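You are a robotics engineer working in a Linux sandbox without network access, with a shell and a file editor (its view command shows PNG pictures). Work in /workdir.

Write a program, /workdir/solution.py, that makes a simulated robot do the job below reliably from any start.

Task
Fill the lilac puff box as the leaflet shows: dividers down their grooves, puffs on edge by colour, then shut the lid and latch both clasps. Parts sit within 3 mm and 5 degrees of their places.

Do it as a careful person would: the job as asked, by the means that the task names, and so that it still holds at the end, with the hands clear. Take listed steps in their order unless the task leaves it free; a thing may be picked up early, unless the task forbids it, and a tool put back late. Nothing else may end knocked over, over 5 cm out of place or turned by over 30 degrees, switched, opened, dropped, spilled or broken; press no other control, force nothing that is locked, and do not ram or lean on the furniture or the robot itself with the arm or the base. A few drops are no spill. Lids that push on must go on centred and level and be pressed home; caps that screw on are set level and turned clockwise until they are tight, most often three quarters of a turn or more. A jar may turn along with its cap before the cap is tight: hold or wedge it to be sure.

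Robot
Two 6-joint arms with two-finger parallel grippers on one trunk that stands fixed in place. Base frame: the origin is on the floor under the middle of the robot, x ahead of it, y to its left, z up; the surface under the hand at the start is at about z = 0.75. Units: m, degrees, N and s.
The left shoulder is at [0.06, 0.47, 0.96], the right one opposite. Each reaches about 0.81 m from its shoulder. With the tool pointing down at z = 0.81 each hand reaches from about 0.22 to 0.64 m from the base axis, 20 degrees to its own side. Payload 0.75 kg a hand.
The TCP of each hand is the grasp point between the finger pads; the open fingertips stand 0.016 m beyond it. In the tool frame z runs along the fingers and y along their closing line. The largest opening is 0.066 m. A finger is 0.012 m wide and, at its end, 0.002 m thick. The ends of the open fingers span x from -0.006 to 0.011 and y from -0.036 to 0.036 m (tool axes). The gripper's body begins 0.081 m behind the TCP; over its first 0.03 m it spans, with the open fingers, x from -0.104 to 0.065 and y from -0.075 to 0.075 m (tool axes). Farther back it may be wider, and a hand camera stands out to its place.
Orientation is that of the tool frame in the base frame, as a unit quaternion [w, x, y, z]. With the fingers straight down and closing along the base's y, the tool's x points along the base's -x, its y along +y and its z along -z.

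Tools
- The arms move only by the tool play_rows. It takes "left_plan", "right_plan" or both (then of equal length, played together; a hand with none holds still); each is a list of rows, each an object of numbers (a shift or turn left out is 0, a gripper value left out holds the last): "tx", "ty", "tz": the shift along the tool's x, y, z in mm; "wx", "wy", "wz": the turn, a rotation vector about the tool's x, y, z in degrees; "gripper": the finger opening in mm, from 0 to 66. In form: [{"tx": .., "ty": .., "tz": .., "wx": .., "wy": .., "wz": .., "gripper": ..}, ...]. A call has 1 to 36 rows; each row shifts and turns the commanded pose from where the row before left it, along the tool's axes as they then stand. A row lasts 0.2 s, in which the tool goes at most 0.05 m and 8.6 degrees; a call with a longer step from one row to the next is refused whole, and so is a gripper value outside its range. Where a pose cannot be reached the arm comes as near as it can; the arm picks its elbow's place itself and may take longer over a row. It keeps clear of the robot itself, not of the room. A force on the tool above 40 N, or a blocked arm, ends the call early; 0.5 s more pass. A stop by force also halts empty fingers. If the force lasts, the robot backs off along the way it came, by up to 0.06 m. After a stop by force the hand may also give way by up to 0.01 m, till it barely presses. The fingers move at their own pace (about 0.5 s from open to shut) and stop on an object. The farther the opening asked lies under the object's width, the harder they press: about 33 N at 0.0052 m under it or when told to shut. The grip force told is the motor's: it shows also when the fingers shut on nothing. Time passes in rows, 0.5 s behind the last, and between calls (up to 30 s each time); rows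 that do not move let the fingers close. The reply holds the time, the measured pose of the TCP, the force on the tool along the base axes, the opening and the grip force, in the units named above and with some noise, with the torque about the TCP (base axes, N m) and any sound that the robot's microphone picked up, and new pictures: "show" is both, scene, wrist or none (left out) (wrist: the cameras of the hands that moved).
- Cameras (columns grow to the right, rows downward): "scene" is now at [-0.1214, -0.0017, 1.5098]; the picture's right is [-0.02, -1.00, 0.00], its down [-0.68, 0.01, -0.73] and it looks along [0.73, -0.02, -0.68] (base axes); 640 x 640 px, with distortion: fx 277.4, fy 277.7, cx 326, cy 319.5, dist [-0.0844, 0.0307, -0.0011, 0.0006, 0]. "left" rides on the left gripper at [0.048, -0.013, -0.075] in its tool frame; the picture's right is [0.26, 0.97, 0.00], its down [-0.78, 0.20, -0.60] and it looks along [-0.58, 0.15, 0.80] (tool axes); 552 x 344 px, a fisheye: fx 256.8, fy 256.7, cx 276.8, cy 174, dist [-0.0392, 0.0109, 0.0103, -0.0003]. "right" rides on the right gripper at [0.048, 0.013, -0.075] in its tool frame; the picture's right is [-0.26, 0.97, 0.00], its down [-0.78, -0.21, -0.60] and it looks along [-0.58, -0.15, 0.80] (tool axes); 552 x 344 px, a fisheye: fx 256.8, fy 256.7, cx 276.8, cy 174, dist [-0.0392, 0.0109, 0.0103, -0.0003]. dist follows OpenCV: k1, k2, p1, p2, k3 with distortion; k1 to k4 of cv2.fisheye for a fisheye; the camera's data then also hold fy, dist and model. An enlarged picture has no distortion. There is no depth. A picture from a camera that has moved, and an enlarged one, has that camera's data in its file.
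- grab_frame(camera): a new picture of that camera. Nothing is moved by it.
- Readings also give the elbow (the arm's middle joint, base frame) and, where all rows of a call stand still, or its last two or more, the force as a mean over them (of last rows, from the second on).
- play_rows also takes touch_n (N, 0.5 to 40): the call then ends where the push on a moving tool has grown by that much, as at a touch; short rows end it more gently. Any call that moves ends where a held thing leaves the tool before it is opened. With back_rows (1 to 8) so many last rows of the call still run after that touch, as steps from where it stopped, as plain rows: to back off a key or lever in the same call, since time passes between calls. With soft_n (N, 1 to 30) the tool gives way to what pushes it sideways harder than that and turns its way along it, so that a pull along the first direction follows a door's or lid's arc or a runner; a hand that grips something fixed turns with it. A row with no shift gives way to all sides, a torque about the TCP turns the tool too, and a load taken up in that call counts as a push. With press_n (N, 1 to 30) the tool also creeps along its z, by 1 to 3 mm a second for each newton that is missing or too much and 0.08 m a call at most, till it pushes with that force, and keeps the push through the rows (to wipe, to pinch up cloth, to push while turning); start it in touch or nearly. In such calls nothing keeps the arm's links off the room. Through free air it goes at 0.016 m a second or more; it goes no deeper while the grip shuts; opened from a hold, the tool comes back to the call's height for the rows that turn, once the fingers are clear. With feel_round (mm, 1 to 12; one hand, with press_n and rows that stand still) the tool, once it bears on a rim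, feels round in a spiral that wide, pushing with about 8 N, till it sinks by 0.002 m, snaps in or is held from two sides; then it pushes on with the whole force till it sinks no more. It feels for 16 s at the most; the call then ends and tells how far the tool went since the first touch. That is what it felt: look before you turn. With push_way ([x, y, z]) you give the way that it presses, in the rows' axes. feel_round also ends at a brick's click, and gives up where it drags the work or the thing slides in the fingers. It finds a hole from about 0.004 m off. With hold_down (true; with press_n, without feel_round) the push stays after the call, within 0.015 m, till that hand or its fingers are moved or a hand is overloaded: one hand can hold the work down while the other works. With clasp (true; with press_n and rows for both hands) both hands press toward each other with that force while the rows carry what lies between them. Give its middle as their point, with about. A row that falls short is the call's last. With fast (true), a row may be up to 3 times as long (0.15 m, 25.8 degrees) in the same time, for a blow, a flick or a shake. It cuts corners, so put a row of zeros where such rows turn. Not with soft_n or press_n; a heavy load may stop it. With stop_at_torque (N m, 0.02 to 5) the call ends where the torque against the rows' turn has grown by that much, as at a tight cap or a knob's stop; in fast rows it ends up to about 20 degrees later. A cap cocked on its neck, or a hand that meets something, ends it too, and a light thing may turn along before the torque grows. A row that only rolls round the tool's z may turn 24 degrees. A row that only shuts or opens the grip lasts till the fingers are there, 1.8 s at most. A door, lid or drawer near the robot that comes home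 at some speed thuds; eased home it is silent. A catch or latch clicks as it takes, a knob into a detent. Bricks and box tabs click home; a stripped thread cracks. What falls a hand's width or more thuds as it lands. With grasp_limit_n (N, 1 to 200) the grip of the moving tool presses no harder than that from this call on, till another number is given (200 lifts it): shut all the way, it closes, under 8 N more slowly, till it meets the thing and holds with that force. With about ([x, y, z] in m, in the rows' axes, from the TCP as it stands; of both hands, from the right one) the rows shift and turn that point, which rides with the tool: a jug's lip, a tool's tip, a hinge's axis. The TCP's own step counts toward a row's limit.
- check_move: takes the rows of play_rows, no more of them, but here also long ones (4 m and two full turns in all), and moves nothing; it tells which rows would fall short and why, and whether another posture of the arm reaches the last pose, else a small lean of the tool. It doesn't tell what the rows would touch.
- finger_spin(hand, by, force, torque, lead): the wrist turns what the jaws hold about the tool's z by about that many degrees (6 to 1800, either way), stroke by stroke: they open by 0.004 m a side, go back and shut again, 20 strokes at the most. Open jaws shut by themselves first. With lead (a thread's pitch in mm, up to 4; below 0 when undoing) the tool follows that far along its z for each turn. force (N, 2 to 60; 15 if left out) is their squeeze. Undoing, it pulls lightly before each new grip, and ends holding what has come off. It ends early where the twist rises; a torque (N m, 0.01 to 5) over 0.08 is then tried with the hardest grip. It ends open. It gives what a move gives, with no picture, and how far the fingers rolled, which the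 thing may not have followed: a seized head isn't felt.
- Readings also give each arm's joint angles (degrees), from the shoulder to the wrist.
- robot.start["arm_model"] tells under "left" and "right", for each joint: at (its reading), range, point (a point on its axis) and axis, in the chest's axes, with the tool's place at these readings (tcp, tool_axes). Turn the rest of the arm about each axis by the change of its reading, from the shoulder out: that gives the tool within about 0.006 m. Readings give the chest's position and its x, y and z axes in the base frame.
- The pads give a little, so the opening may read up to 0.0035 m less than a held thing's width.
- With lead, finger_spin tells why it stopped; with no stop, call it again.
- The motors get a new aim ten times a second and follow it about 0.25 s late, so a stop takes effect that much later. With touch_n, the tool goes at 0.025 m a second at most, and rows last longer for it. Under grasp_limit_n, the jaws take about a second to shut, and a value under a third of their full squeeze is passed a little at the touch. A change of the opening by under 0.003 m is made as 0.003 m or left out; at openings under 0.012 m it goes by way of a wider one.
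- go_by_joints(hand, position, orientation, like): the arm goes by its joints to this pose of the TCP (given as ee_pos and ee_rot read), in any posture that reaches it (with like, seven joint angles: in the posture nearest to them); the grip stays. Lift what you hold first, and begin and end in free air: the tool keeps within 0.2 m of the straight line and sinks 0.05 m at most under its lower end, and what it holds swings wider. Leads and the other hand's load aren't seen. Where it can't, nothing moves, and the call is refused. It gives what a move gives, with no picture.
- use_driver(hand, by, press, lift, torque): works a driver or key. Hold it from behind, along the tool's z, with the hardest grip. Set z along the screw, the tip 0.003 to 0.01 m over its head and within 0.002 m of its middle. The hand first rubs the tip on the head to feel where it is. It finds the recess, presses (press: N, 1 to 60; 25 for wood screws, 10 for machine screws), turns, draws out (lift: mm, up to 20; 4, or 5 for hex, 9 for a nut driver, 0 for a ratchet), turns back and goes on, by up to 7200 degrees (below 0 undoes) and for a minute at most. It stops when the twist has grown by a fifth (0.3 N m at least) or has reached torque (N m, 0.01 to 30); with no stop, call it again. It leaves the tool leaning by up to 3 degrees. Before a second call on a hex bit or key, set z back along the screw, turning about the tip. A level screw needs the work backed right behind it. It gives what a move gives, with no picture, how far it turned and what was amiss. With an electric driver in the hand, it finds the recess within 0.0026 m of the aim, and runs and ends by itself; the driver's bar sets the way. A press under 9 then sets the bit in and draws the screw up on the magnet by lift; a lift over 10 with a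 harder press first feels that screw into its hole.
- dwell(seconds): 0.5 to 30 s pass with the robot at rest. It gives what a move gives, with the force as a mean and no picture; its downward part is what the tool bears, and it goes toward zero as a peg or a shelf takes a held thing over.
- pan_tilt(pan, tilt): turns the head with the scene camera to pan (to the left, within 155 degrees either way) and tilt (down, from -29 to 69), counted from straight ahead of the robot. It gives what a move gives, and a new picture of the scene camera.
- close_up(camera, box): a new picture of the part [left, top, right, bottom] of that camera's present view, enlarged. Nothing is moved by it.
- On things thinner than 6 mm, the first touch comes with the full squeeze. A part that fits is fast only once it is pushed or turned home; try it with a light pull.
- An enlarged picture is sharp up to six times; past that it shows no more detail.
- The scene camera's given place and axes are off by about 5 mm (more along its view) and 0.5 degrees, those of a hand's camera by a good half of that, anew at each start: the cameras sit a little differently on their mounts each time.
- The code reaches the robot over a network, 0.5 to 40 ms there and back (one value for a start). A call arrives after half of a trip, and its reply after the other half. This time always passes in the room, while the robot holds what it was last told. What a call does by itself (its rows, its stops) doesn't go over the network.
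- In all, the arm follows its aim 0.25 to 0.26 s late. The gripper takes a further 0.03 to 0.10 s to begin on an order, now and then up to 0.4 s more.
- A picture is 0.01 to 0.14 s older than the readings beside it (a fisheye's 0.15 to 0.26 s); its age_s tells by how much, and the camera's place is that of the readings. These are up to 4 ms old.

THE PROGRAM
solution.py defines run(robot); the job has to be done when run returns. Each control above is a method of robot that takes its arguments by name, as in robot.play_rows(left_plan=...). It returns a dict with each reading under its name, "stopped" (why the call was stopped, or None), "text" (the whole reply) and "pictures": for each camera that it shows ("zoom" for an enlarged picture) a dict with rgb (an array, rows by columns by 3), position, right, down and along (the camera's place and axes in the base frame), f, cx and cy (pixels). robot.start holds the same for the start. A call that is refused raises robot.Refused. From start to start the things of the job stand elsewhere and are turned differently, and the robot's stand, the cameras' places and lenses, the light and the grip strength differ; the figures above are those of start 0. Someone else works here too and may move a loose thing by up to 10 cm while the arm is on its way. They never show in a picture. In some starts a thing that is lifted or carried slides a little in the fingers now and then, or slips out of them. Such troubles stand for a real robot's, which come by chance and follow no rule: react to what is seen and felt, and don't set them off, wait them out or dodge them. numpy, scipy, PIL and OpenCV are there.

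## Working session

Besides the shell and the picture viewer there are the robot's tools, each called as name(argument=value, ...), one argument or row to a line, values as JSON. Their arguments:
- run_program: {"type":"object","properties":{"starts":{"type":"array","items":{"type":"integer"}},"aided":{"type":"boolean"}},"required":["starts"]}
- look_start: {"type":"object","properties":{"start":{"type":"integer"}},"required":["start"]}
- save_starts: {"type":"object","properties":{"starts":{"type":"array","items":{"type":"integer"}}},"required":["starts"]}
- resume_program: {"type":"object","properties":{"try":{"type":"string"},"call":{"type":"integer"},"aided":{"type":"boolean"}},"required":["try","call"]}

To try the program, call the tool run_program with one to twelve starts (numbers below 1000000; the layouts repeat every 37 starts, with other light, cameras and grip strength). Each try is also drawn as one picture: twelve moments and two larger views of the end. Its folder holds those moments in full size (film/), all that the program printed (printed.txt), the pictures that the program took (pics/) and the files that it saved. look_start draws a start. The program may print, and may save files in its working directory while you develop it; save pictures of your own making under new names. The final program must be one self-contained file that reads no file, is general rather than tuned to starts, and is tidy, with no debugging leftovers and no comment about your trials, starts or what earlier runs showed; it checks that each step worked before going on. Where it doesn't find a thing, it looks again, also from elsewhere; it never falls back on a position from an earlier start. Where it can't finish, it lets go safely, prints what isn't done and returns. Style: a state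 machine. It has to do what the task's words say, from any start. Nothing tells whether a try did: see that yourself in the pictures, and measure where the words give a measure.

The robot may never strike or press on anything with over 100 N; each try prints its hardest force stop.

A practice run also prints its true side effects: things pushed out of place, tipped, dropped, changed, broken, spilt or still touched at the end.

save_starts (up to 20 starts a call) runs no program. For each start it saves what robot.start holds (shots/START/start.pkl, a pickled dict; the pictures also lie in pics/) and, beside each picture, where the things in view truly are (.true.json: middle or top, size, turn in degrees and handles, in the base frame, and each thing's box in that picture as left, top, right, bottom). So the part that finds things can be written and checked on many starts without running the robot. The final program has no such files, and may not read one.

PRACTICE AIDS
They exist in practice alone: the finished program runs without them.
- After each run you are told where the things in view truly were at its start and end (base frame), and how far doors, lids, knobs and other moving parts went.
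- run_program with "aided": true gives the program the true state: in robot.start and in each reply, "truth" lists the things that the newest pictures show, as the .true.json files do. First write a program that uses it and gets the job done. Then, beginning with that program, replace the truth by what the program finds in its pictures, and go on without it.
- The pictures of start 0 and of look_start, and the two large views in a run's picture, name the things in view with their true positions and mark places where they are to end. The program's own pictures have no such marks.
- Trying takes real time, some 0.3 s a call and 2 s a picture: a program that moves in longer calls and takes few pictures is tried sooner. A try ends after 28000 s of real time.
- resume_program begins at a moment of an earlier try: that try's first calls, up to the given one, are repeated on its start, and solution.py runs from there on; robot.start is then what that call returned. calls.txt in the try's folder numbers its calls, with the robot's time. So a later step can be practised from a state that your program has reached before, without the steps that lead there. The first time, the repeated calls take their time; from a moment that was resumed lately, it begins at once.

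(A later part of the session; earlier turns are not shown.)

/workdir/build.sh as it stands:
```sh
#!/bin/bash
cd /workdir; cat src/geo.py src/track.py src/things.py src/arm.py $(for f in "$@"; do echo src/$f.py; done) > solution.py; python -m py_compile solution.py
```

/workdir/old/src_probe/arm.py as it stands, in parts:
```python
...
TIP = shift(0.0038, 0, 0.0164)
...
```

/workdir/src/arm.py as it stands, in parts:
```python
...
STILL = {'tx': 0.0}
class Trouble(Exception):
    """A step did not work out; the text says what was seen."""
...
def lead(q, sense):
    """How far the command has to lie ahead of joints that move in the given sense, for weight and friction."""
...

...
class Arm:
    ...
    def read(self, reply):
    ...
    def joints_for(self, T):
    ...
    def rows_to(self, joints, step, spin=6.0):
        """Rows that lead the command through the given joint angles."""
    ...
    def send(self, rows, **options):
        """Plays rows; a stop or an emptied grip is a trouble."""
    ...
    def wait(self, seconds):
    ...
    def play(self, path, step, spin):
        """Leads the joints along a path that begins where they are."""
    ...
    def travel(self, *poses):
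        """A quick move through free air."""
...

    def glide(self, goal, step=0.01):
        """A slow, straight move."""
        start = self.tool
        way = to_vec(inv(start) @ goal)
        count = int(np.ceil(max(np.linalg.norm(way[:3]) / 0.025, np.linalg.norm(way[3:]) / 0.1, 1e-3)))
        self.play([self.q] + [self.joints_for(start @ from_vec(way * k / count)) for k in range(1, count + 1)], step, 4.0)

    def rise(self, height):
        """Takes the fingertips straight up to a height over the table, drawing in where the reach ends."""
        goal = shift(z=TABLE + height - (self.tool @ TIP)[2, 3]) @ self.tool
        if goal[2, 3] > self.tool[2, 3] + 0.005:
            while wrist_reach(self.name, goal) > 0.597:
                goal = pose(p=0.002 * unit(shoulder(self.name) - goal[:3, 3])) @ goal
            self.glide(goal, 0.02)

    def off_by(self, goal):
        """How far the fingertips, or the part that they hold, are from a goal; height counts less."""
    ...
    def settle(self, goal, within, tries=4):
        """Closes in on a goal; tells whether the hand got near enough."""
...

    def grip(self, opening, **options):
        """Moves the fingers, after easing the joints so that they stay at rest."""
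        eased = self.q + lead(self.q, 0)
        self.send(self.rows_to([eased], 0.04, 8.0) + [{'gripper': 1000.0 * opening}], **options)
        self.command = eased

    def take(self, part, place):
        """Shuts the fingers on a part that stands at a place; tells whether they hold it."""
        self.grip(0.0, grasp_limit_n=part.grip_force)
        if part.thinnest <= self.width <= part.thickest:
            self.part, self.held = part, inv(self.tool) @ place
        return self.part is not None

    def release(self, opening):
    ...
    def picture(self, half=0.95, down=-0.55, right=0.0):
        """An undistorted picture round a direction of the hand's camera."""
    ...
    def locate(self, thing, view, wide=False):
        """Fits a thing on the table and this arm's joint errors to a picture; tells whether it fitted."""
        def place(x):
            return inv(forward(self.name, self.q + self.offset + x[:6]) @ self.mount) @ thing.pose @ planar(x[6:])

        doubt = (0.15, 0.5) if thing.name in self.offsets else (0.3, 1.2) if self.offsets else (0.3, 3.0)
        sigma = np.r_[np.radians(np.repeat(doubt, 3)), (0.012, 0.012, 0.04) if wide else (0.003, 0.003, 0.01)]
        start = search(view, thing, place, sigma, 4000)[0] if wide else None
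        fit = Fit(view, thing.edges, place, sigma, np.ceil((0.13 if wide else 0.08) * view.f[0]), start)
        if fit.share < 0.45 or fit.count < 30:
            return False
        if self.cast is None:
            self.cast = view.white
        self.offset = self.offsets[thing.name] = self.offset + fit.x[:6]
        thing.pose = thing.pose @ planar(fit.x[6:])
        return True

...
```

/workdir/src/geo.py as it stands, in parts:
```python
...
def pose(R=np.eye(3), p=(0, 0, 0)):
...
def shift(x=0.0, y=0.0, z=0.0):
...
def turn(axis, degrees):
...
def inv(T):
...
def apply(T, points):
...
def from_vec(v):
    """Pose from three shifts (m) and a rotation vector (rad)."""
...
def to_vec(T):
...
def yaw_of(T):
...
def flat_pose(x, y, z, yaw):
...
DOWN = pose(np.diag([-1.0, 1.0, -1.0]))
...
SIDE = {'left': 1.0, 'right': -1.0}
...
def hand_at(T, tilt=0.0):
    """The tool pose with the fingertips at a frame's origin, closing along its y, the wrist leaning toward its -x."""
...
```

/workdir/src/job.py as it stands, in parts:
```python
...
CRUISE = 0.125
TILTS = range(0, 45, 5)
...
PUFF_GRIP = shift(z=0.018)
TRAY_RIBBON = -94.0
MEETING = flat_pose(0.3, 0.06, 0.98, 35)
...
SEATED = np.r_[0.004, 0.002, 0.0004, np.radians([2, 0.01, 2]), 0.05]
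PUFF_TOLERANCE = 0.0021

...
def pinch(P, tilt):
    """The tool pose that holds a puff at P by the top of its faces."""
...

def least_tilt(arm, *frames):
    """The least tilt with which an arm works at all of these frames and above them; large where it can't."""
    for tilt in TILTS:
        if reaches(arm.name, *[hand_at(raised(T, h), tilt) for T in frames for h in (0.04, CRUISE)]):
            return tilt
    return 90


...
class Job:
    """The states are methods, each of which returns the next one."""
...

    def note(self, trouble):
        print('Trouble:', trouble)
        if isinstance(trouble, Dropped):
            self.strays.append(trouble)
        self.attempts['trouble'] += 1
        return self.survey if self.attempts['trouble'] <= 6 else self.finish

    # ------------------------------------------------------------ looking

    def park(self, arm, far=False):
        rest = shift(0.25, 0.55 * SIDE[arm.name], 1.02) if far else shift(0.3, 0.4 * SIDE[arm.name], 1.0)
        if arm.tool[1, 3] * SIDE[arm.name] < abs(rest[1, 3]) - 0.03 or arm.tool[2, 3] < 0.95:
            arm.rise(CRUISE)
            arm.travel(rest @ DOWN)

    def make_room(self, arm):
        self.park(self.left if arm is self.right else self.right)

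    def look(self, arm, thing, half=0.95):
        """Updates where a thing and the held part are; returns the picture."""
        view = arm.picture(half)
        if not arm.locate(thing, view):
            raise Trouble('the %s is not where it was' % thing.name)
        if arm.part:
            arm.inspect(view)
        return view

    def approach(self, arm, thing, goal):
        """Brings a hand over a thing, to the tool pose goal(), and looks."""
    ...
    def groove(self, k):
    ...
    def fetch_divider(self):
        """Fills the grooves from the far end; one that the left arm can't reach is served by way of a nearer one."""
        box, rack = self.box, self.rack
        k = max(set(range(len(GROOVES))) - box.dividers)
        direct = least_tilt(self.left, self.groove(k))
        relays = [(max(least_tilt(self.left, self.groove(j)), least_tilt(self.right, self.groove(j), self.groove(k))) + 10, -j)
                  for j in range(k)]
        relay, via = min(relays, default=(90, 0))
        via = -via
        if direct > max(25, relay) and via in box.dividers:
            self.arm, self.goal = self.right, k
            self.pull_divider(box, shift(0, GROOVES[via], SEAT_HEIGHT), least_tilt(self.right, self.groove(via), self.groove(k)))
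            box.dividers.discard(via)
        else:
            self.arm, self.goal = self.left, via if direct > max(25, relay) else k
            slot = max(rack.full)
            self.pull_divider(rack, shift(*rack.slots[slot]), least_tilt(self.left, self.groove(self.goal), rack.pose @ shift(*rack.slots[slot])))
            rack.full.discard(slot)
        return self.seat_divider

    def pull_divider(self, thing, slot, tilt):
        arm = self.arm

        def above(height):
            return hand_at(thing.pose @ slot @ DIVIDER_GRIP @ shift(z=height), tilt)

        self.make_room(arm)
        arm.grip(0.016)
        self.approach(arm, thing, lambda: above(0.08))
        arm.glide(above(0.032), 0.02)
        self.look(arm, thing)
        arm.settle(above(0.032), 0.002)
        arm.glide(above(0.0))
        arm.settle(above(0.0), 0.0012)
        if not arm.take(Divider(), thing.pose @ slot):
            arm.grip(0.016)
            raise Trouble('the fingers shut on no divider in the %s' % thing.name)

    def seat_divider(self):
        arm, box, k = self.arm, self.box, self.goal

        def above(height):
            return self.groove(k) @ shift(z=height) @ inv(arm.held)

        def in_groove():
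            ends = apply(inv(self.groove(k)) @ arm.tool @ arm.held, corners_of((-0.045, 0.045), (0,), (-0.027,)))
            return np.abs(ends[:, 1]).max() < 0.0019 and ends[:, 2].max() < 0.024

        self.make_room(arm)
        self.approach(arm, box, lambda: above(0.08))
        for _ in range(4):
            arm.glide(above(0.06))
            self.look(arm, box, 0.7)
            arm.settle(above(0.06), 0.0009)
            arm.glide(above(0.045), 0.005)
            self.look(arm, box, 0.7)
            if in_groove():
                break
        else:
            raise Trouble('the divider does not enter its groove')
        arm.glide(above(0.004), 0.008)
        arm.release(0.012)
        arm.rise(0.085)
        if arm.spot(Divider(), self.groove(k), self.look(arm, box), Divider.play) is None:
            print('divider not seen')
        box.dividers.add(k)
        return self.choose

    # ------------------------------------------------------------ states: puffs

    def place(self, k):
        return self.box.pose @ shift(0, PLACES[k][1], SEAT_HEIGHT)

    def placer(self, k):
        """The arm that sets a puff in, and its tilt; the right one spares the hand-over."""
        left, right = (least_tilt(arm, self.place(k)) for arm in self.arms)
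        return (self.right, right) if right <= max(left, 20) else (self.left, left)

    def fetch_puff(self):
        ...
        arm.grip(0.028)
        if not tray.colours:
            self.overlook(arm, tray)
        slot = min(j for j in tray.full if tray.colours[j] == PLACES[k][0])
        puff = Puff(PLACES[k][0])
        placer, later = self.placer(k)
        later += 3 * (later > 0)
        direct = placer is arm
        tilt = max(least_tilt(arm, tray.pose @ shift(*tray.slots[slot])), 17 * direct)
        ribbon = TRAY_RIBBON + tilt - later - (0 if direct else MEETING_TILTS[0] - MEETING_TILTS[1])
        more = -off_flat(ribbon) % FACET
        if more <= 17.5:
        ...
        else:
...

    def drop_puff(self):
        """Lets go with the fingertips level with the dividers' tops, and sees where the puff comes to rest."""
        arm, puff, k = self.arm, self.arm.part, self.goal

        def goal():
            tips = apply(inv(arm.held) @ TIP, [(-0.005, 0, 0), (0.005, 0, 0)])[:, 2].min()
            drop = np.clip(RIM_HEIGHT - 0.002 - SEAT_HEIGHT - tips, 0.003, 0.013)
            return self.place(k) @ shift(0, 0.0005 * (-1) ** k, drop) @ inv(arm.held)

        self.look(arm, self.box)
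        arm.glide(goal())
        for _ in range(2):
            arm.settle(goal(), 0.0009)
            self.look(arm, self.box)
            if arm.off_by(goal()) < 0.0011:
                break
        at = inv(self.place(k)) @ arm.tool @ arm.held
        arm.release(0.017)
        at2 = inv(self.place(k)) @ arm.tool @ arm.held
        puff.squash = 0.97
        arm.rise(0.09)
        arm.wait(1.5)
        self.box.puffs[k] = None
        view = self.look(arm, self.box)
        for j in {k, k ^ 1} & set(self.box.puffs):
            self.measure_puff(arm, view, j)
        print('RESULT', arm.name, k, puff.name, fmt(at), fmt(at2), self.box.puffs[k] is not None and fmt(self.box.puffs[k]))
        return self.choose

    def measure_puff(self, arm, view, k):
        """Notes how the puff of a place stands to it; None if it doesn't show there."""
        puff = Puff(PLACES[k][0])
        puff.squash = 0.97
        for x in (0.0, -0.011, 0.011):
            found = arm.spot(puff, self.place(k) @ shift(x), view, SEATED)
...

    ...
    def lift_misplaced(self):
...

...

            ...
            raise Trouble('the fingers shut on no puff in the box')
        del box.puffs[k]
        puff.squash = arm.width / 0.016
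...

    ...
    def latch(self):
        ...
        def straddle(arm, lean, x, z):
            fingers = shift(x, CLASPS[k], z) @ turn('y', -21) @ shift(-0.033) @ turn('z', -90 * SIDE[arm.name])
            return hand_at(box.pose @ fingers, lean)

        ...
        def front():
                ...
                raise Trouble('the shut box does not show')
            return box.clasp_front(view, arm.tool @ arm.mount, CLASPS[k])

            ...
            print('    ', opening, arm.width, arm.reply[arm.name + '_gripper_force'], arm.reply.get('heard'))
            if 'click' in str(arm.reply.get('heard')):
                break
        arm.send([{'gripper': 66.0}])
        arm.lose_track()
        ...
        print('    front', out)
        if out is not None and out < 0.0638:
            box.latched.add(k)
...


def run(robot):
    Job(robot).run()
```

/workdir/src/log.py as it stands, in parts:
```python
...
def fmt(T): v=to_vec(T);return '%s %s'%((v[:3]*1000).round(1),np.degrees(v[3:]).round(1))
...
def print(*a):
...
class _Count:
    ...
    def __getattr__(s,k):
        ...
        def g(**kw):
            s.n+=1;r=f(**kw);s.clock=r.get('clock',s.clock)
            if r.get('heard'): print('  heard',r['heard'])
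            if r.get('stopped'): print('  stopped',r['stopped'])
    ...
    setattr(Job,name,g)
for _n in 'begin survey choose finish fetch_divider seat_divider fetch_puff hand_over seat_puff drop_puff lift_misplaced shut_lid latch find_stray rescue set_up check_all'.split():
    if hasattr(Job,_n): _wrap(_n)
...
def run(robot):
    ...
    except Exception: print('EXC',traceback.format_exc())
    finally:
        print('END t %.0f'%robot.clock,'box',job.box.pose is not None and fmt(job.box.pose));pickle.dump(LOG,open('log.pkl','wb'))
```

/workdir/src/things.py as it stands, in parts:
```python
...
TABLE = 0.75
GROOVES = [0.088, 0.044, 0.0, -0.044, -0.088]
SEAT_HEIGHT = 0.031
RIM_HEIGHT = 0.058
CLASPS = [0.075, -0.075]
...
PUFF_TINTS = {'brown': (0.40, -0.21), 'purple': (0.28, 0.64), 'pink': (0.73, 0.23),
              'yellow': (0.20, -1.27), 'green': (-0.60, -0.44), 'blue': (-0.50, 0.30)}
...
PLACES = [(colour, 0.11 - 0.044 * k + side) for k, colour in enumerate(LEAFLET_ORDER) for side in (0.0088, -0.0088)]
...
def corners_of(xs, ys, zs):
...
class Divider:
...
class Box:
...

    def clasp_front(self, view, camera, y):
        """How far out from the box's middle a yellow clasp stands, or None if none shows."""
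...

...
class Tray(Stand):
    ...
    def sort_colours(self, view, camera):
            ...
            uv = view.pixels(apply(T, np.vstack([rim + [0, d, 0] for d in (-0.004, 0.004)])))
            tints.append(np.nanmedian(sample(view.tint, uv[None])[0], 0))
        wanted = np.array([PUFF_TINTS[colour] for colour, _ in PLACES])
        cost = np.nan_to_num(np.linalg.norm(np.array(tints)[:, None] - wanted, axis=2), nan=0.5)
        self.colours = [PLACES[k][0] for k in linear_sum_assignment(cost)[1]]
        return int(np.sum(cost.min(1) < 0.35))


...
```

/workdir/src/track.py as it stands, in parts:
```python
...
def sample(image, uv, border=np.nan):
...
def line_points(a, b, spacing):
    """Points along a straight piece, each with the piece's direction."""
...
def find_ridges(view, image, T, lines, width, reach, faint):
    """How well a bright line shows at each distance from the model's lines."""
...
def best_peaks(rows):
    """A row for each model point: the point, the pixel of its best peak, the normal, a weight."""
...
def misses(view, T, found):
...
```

View /workdir/runs/024_start6/film.png

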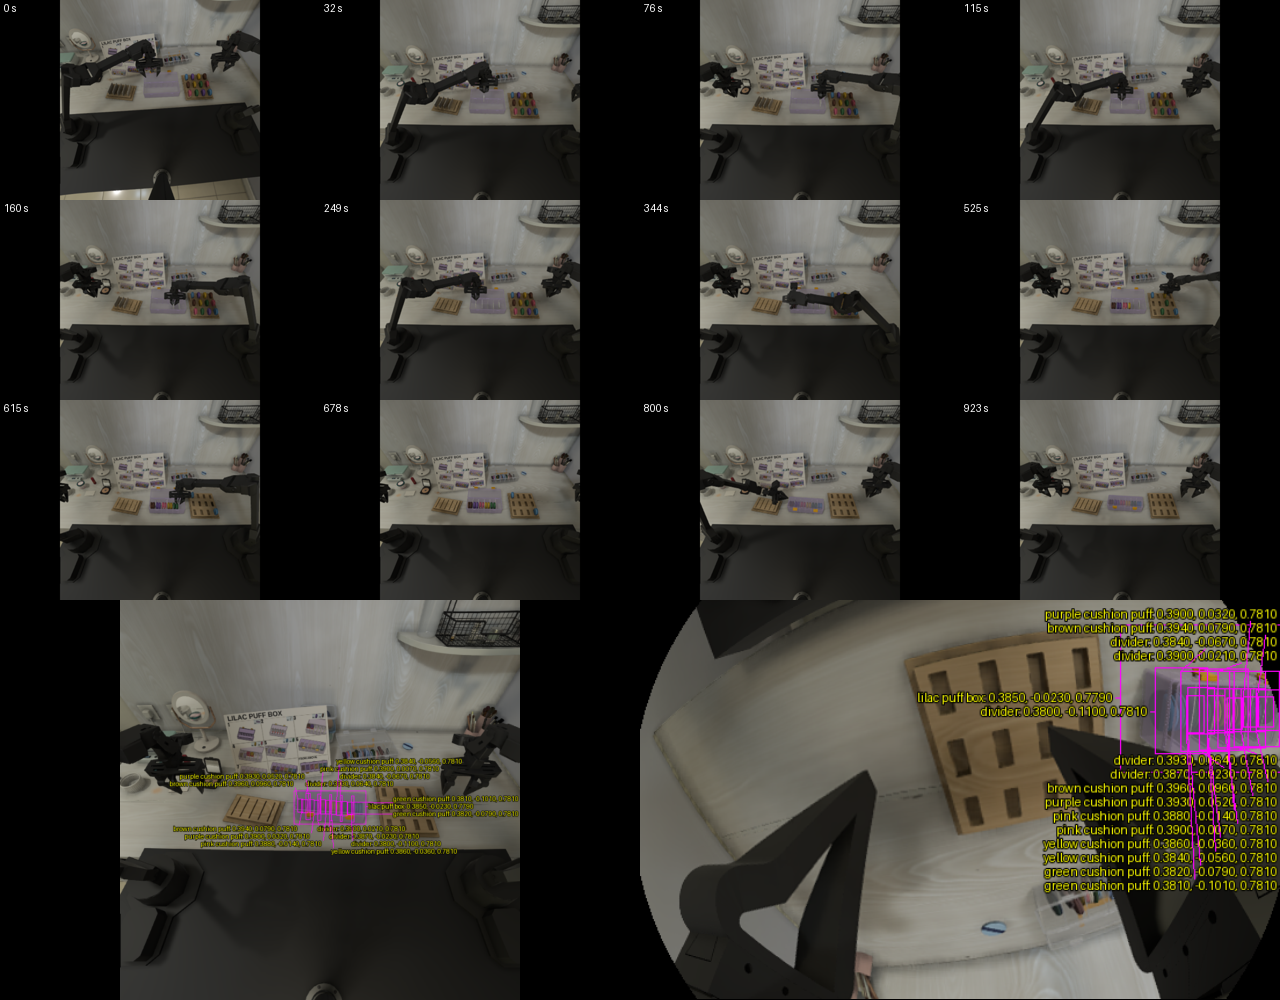

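```bash
cd /workdir && cat > src/p1.py <<'EOF'

def probe(job):
    rng=np.random.default_rng(1)
    for a,P in ((job.left,(0.40,0.05,0.9)),(job.right,(0.38,-0.1,0.9))):
        job.make_room(a)
        G=hand_at(shift(*P),10);a.travel(G);res={}
        for i in range(32):
            a.glide(shift(*rng.normal(size=3)*[.002,.002,.003])@G)
            T0=a.tool;w=17.+8*(i%2);m=(i//2)%4;e=a.q+lead(a.q,0)
            if m==0: a.send([{'gripper':w}])
            if m==1: a.grip(w/1000)
            if m==2: a.send(a.rows_to([e],0.04,8)+[STILL]*2);a.command=e;res.setdefault('ease',[]).append((a.tool-T0)[:3,3]*1000);T0=a.tool;a.send([{'gripper':w}])
            if m==3: a.wait(1.5)
            res.setdefault(m,[]).append((a.tool-T0)[:3,3]*1000)
        for k,v in res.items(): v=np.array(v);print(a.name,k,'rms',np.sqrt((v**2).mean(0)),'max',abs(v).max(0))
EOF
./build.sh job log p1
```

```text
(no output)
```

run_program(
  starts=[2],
)

```text
start 2: the program ran to its end; ended at 198 s after 148 calls; force stops 0; side effects: none; picture: runs/025_start2/film.png
truly, at the start (base frame, m): lilac puff box middle [0.406, 0.065, 0.779], turned -95.0 degrees; divider middle [0.465, 0.418, 0.785], turned -80.0 degrees; divider middle [0.471, 0.381, 0.785], turned -80.0 degrees; divider middle [0.478, 0.343, 0.785], turned -80.0 degrees; divider middle [0.484, 0.306, 0.785], turned -80.0 degrees; divider middle [0.491, 0.268, 0.785], turned -80.0 degrees; brown cushion puff middle [0.353, -0.143, 0.785], turned -8.0 degrees; brown cushion puff middle [0.411, -0.309, 0.785], turned -8.0 degrees; purple cushion puff middle [0.259, -0.235, 0.785], turned -8.0 degrees; purple cushion puff middle [0.425, -0.206, 0.785], turned -8.0 degrees; pink cushion puff middle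 [0.331, -0.298, 0.785], turned -8.0 degrees; pink cushion puff middle [0.274, -0.132, 0.785], turned -8.0 degrees; yellow cushion puff middle [0.346, -0.195, 0.785], turned -8.0 degrees; yellow cushion puff middle [0.418, -0.257, 0.785], turned -8.0 degrees; green cushion puff middle [0.267, -0.183, 0.785], turned -8.0 degrees; green cushion puff middle [0.339, -0.246, 0.785], turned -8.0 degrees
truly, at the end (base frame, m): lilac puff box middle [0.406, 0.065, 0.779], turned -95.0 degrees; divider middle [0.465, 0.418, 0.785], turned -80.0 degrees; divider middle [0.471, 0.381, 0.785], turned -80.0 degrees; divider middle [0.478, 0.343, 0.785], turned -80.0 degrees; divider middle [0.484, 0.306, 0.785], turned -80.0 degrees; divider middle [0.491, 0.268, 0.785], turned -80.0 degrees; brown cushion puff middle [0.353, -0.143, 0.785], turned -8.0 degrees; brown cushion puff middle [0.411, -0.309, 0.785], turned -8.0 degrees; purple cushion puff middle [0.259, -0.235, 0.785], turned -8.0 degrees; purple cushion puff middle [0.425, -0.206, 0.785], turned -8.0 degrees; pink cushion puff middle [0.331, -0.298, 0.785], turned -8.0 degrees; pink cushion puff middle [0.274, -0.132, 0.785], turned -8.0 degrees; yellow cushion puff middle [0.346, -0.195, 0.785], turned -8.0 degrees; yellow cushion puff middle [0.418, -0.257, 0.785], turned -8.0 degrees; green cushion puff middle [0.267, -0.183, 0.785], turned -8.0 degrees; green cushion puff middle [0.339, -0.246, 0.785], turned -8.0 degrees
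```

```bash
cd /workdir && cat runs/025_start2/out.txt
```

```text
left 0 rms [0.92 0.71 0.83] max [2.02 0.93 2.3 ]
left 1 rms [0.46 0.59 0.83] max [0.86 1.21 2.31]
left ease rms [0.39 0.59 0.66] max [0.88 0.95 1.19]
left 2 rms [0.28 0.36 0.31] max [0.51 0.98 0.81]
left 3 rms [0.22 0.19 0.29] max [0.45 0.3  0.55]
right 0 rms [0.59 0.2  0.3 ] max [1.58 0.32 0.63]
right 1 rms [0.63 0.48 0.37] max [1.39 0.9  0.7 ]
right ease rms [0.52 0.67 0.26] max [0.92 1.16 0.56]
right 2 rms [0.42 0.53 0.08] max [0.6  0.82 0.12]
right 3 rms [0.17 0.25 0.45] max [0.28 0.39 0.91]
END t 198 box False
```

```bash
cd /workdir && python - <<'EOF'
s=open('src/arm.py').read()
a=s.index('    def glide(');b=s.index('    def rise(')
s=s[:a]+'''    def glide(self, *goals, step=0.01):
        """A slow move in straight lines."""
        path, start = [self.q], self.tool
        for goal in goals:
            way = to_vec(inv(start) @ goal)
            count = int(np.ceil(max(np.linalg.norm(way[:3]) / 0.025, np.linalg.norm(way[3:]) / 0.1, 1e-3)))
            path += [self.joints_for(start @ from_vec(way * k / count)) for k in range(1, count + 1)]
            start = goal
        self.play(path, step, 4.0)

'''+s[b:]
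s=s.replace("self.glide(goal, 0.02)","self.glide(goal, step=0.02)")
a=s.index('    def grip(');b=s.index('    def take(')
s=s[:a]+'''    def ease(self, *rows, **options):
        """Takes the strain off the joints, so that they stay at rest through the rows that follow."""
        eased = self.q + lead(self.q, 0)
        self.send(self.rows_to([eased], 0.04, 8.0) + list(rows), **options)
        self.command = eased

    def grip(self, opening, **options):
        self.ease({'gripper': 1000.0 * opening}, **options)

'''+s[b:]
s=s.replace("if fit.share < 0.45 or fit.count < 30:","if fit.share < 0.45 or fit.count < (40 if wide else 20):")
open('src/arm.py','w').write(s)

t=open('src/things.py').read()
t=t.replace('''    def clasp_front(''','''    def divider_seated(self, view, camera, k):
        """Whether a divider's top edge runs level with the rim, as seen from one side."""
        T = inv(camera) @ self.pose
        top = line_points((-0.04, GROOVES[k], RIM_HEIGHT), (0.04, GROOVES[k], RIM_HEIGHT), 0.004)
        slack = 0.0014 * view.f[0] / np.linalg.norm(apply(T, top[:, :3]).mean(0))
        found = best_peaks(find_ridges(view, view.shade, T, top, 0.0023, np.ceil(2 * slack), 0.04))
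        met = (np.abs(misses(view, T, found)) < slack) & (found[:, 7] > 0)
        print('    seated',k,met.sum(),len(met),(misses(view, T, found)/slack*1.4).round(1))
        return met.sum() >= max(6, 0.7 * len(met))

    def clasp_front(''')
t=t.replace('''            tints.append(np.nanmedian(sample(view.tint, uv[None])[0], 0))
        wanted = np.array([PUFF_TINTS[colour] for colour, _ in PLACES])
        cost = np.nan_to_num(np.linalg.norm(np.array(tints)[:, None] - wanted, axis=2), nan=0.5)
        self.colours = [PLACES[k][0] for k in linear_sum_assignment(cost)[1]]
        return int(np.sum(cost.min(1) < 0.35))
''','''            seen = sample(view.tint, uv[None])[0]
            seen = seen[np.isfinite(seen[:, 0])]
            tints.append(np.median(seen, 0) if len(seen) > 3 else (np.nan, np.nan))
        wanted = np.array([PUFF_TINTS[colour] for colour, _ in PLACES])
        cost = np.nan_to_num(np.linalg.norm(np.array(tints)[:, None] - wanted, axis=2), nan=0.5)
        self.colours = [PLACES[k][0] for k in linear_sum_assignment(cost)[1]]
        print('    colours',self.colours,cost[linear_sum_assignment(cost)])
''')
open('src/things.py','w').write(t)

j=open('src/job.py').read()
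import re
j=re.sub(r"(glide\(.*), (0\.0\d+)\)\n",r"\1, step=\2)\n",j)
j=j.replace("TRAY_RIBBON = -94.0","TRAY_RIBBON = -95.0").replace("17 * direct","22 * direct").replace("PUFF_TOLERANCE = 0.0021","PUFF_TOLERANCE = 0.0022")
j=j.replace('''def least_tilt(arm, *frames):
    """The least tilt with which an arm works at all of these frames and above them; large where it can't."""
    for tilt in TILTS:
''','''def least_tilt(arm, *frames, liked=0):
    """The tilt nearest to a liked one with which an arm works at and above all frames; large where it can't."""
    for tilt in sorted(TILTS, key=lambda tilt: abs(tilt - liked)):
''')
j=j.replace('''    def look(self, arm, thing, half=0.95):
        """Updates where a thing and the held part are; returns the picture."""
        view = arm.picture(half)
        if not arm.locate(thing, view):
''','''    def look(self, arm, thing, half=0.95, needed=True):
        """Updates where a thing and the held part are; returns the picture."""
        view = arm.picture(half)
        if not arm.locate(thing, view) and needed:
''')
j=j.replace('''            self.pull_divider(box, shift(0, GROOVES[via], SEAT_HEIGHT), least_tilt(self.right, self.groove(via), self.groove(k)))''','''            self.pull_divider(box, shift(0, GROOVES[via], SEAT_HEIGHT))''')
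j=j.replace('''shift(*rack.slots[slot]), least_tilt(self.left, self.groove(self.goal), rack.pose @ shift(*rack.slots[slot])))''','''shift(*rack.slots[slot]))''')
j=j.replace('''    def pull_divider(self, thing, slot, tilt):
        arm = self.arm
''','''    def pull_divider(self, thing, slot):
        arm = self.arm
        tilt = least_tilt(arm, thing.pose @ slot, self.groove(self.goal), liked=12)
''')
a=j.index('    def seat_divider(');b=j.index('    # ------------------------------------------------------------ states: puffs')
j=j[:a]+'''    def seat_divider(self):
        """The near corner dips in first and draws the box along, so that the far one clears the far rim."""
        arm, box, k = self.arm, self.box, self.goal

        def corner_at(x, z, dip=0):
            corner = box.pose @ shift(x, GROOVES[k], z) @ turn('y', -dip)
            return corner @ shift(Divider.half[0], 0, Divider.half[2]) @ inv(arm.held)

        def sunk_to(z):
            self.look(arm, box, 0.7, needed=False)
            ends = apply(inv(box.pose) @ arm.tool @ arm.held, corners_of((-0.045, 0.045), (0,), (-Divider.half[2],)))
            print('    ends', ends.ravel() * 1000)
            return np.abs(ends[:, 1] - GROOVES[k]).max() < 0.0022 and ends[:, 2].max() < z

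        self.make_room(arm)
        self.approach(arm, box, lambda: corner_at(-0.042, 0.082, 5))
        arm.glide(corner_at(-0.0422, 0.063, 5))
        self.look(arm, box, 0.7)
        arm.settle(corner_at(-0.0422, 0.063, 5), 0.0009)
        arm.glide(corner_at(-0.0485, 0.0505, 5), corner_at(-0.0493, 0.045, 2.5), step=0.003)
        if sunk_to(0.053):
            arm.glide(corner_at(-0.046, 0.035), corner_at(-0.0435, 0.009), step=0.008)
            if sunk_to(0.014):
                arm.release(0.012)
                return self.check_divider
        arm.rise(CRUISE)
        self.spend('divider', k, limit=5)
        return self.seat_divider

    def check_divider(self):
        arm, box, k = self.arm, self.box, self.goal
        arm.rise(0.085)
        arm.glide(pose(p=box.pose[:3, 1] * 0.045 * SIDE[arm.name]) @ shift(z=0.015) @ arm.tool, step=0.02)
        view = self.look(arm, box)
        if not box.divider_seated(view, arm.tool @ arm.mount, k):
            print('divider not seen')
        box.dividers.add(k)
        return self.choose

'''+j[b:]
j=j.replace('''    # ------------------------------------------------------------ looking
''','''    def spend(self, *step, limit):
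        """Counts a failed attempt at a step."""
        self.attempts[step] += 1
        if self.attempts[step] >= limit:
            self.attempts['trouble'] = 99
            raise Trouble('%s %s has failed %d times' % (*step, limit))

    # ------------------------------------------------------------ looking
''')
a=j.index('    def drop_puff(');b=j.index('    def measure_puff(')
j=j[:a]+'''    def drop_puff(self):
        """Lets go with the fingertips level with the dividers' tops."""
        arm, k = self.arm, self.goal

        def goal():
            tips = apply(inv(arm.held) @ TIP, [(-0.005, 0, 0), (0.005, 0, 0)])[:, 2].min()
            drop = np.clip(RIM_HEIGHT - 0.002 - SEAT_HEIGHT - tips, 0.003, 0.013)
            return self.place(k) @ shift(z=drop) @ inv(arm.held)

        self.look(arm, self.box, needed=False)
        arm.glide(goal())
        for _ in range(3):
            arm.settle(goal(), 0.0009)
            arm.ease(STILL)
            self.look(arm, self.box, needed=False)
            if arm.off_by(goal()) < 0.0012:
                break
        self.at = inv(self.place(k)) @ arm.tool @ arm.held
        arm.release(0.017)
        self.box.puffs[k] = None
        return self.check_puffs

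    def check_puffs(self):
        """Sees where the puffs of a compartment have come to rest."""
        arm, k = self.arm, self.goal
        arm.rise(0.09)
        arm.wait(1.5)
        view = self.look(arm, self.box)
        for j in {k, k ^ 1} & set(self.box.puffs):
            self.measure_puff(arm, view, j)
        print('RESULT', arm.name, k, fmt(self.at), *[(j, self.box.puffs[j] is not None and fmt(self.box.puffs[j])) for j in (k, k ^ 1) if j in self.box.puffs])
        return self.choose

'''+j[b:]
a=j.index('        def above(height):\n            return shift(z=height) @ pinch(self.place(k) @ box.puffs[k], tilt)');b=j.index('        del box.puffs[k]')
j=j[:a]+'''        side = (-1) ** k

        def above(height, room):
            """The grip, kept off the divider by some room."""
            P = box.puffs[k]
            return self.place(k) @ pinch(shift(P[0, 3], side * min(side * P[1, 3], -room), height), tilt)

        self.make_room(arm)
        arm.grip(0.0175)
        if (arm.tool @ TIP)[2, 3] > TABLE + 0.1:
            self.approach(arm, box, lambda: above(0.07, 0))
        arm.glide(above(0.014, 0.0003))
        self.look(arm, box, needed=False)
        arm.settle(above(0.014, 0.0003), 0.0008)
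        arm.glide(above(0.009, 0.0003), above(0.001, 0.0015), step=0.003)
        print('    down', fmt(inv(self.place(k)) @ arm.tool @ TIP @ DOWN))
        if not arm.take(puff, self.place(k) @ shift(box.puffs[k][0, 3])):
            print('    width', arm.width)
            arm.grip(0.0175)
            raise Trouble('the fingers shut on no puff in the box')
        arm.held[1, 3] = 0.0
'''+j[b:]
j=j.replace("return box.clasp_front(view","return box.clasp_front(view").replace('''            if 'click' in str(arm.reply.get('heard')):
                break
''','''            clicked = 'click' in str(arm.reply.get('heard'))
            if clicked:
                break
''').replace("if out is not None and out < 0.0638:","if out is not None and out < (0.067 if clicked else 0.063):")
j=j.replace("fingers = shift(x, CLASPS[k], z)","fingers = shift(x, CLASPS[k] + 0.004 * SIDE[arm.name], z)")
open('src/job.py','w').write(j)

l=open('src/log.py').read()
l=l.replace("'begin survey","'check_divider check_puffs begin survey")
l=l.replace('''            if r.get('heard')''','''            if r.get('truth'): LAST['truth']=r['truth']
            if r.get('heard')''')
l=l.replace('''    finally:
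        print('END''','''    finally:
        if 'truth' in robot.start or 'truth' in LAST: _score(robot)
        print('END''')
l=l.replace('''def run(robot):''','''def _score(robot):
    t=robot.grab_frame(camera='scene')['truth'];t=t['things'] if isinstance(t,dict) else t
    d=np.array([x['centre'] for x in t if x['name']=='divider']);b=[x for x in t if 'box' in x['name']][0]
    B=flat_pose(*b['centre'][:2],0.781,b['yaw']+90)@shift(0.0026)
    if len(d)==5 and abs(apply(inv(B),d)[:,0]).max()<0.003:
        e=apply(inv(B),d);e=e[np.argsort(-e[:,1])];B=B@flat_pose(e[:,0].mean(),e[:,1].mean(),0,-np.degrees(np.polyfit(e[:,1],e[:,0],1)[0]))
    o=[]
    for x in t:
        p=apply(inv(B),x['centre'])
        if x['name']=='divider': k=np.argmin(abs(p[1]-np.array(GROOVES)));e=p-[0,GROOVES[k],0];n='D%d'%k
        elif 'cushion' in x['name']: k=min((i for i in range(12) if PLACES[i][0] in x['name']),key=lambda i:abs(p[1]-PLACES[i][1]));e=p-[0,PLACES[k][1],0];n='P%d'%k
        else: continue
        o.append((np.linalg.norm(e)*1000,n,e*1000,(x['yaw']-yaw_of(B)+45)%90-45,x['tilt']))
    for r in sorted(o,key=lambda r:(r[1][0],int(r[1][1:]))): print('TRUE',r[1],r[2].round(1),'%.0f'%r[3],r[4])
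    print('Done score: n %d worst'%len(o),' '.join('%s %.1f'%(r[1],r[0]) for r in sorted(o,key=lambda r:-r[0])[:3]),'yaw %.0f'%max(abs(r[3]) for r in o))
def run(robot):''')
open('src/log.py','w').write(l)
EOF
cat > src/p2.py <<'EOF'

_drop=Job.drop_puff;_place=Job.place;_rng=np.random.default_rng(5)
def _d(job):
    k=job.goal
    if job.attempts['puff',k]==0:
        a=_rng.uniform(0,2*np.pi);off=shift(0.003*np.cos(a),0.003*np.sin(a));print('    forced',fmt(off))
        job.place=lambda j:_place(job,j)@off
    try: return _drop(job)
    finally: job.__dict__.pop('place',None)
Job.drop_puff=_d
_snap0=_snap
def _snap(job):
    d=_snap0(job);d.pop('place',None);return d
EOF
grep -n "glide" src/job.py | cut -c1-150; ./build.sh job log p2
```

```text
206:        arm.glide(above(0.032), step=0.02)
209:        arm.glide(above(0.0))
231:        arm.glide(corner_at(-0.0422, 0.063, 5))
234:        arm.glide(corner_at(-0.0485, 0.0505, 5), corner_at(-0.0493, 0.045, 2.5), step=0.003)
236:            arm.glide(corner_at(-0.046, 0.035), corner_at(-0.0435, 0.009), step=0.008)
247:        arm.glide(pose(p=box.pose[:3, 1] * 0.045 * SIDE[arm.name]) @ shift(z=0.015) @ arm.tool, step=0.02)
294:        arm.glide(above(0.025), step=0.02)
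297:        arm.glide(above(0.0))
332:            taker.glide(short(distance))
358:        arm.glide(above(0.06), step=0.02)
359:        arm.glide(above(0.03))
372:        arm.glide(goal())
427:        arm.glide(above(0.014, 0.0003))
430:        arm.glide(above(0.009, 0.0003), above(0.001, 0.0015), step=0.003)
439:        arm.glide(shift(z=0.012) @ arm.tool)
463:        arm.glide(aim((0.12, 0.155, 0.03), first))
464:        arm.glide(aim((0.12, 0.117, 0.03), first))
467:            arm.glide(T)
505:        arm.glide(straddle(arm, lean, -0.008, 0.1), step=0.02)
507:        arm.glide(straddle(arm, lean, -0.007, 0.085))
508:        arm.glide(straddle(arm, lean, -0.006, 0.074))
```

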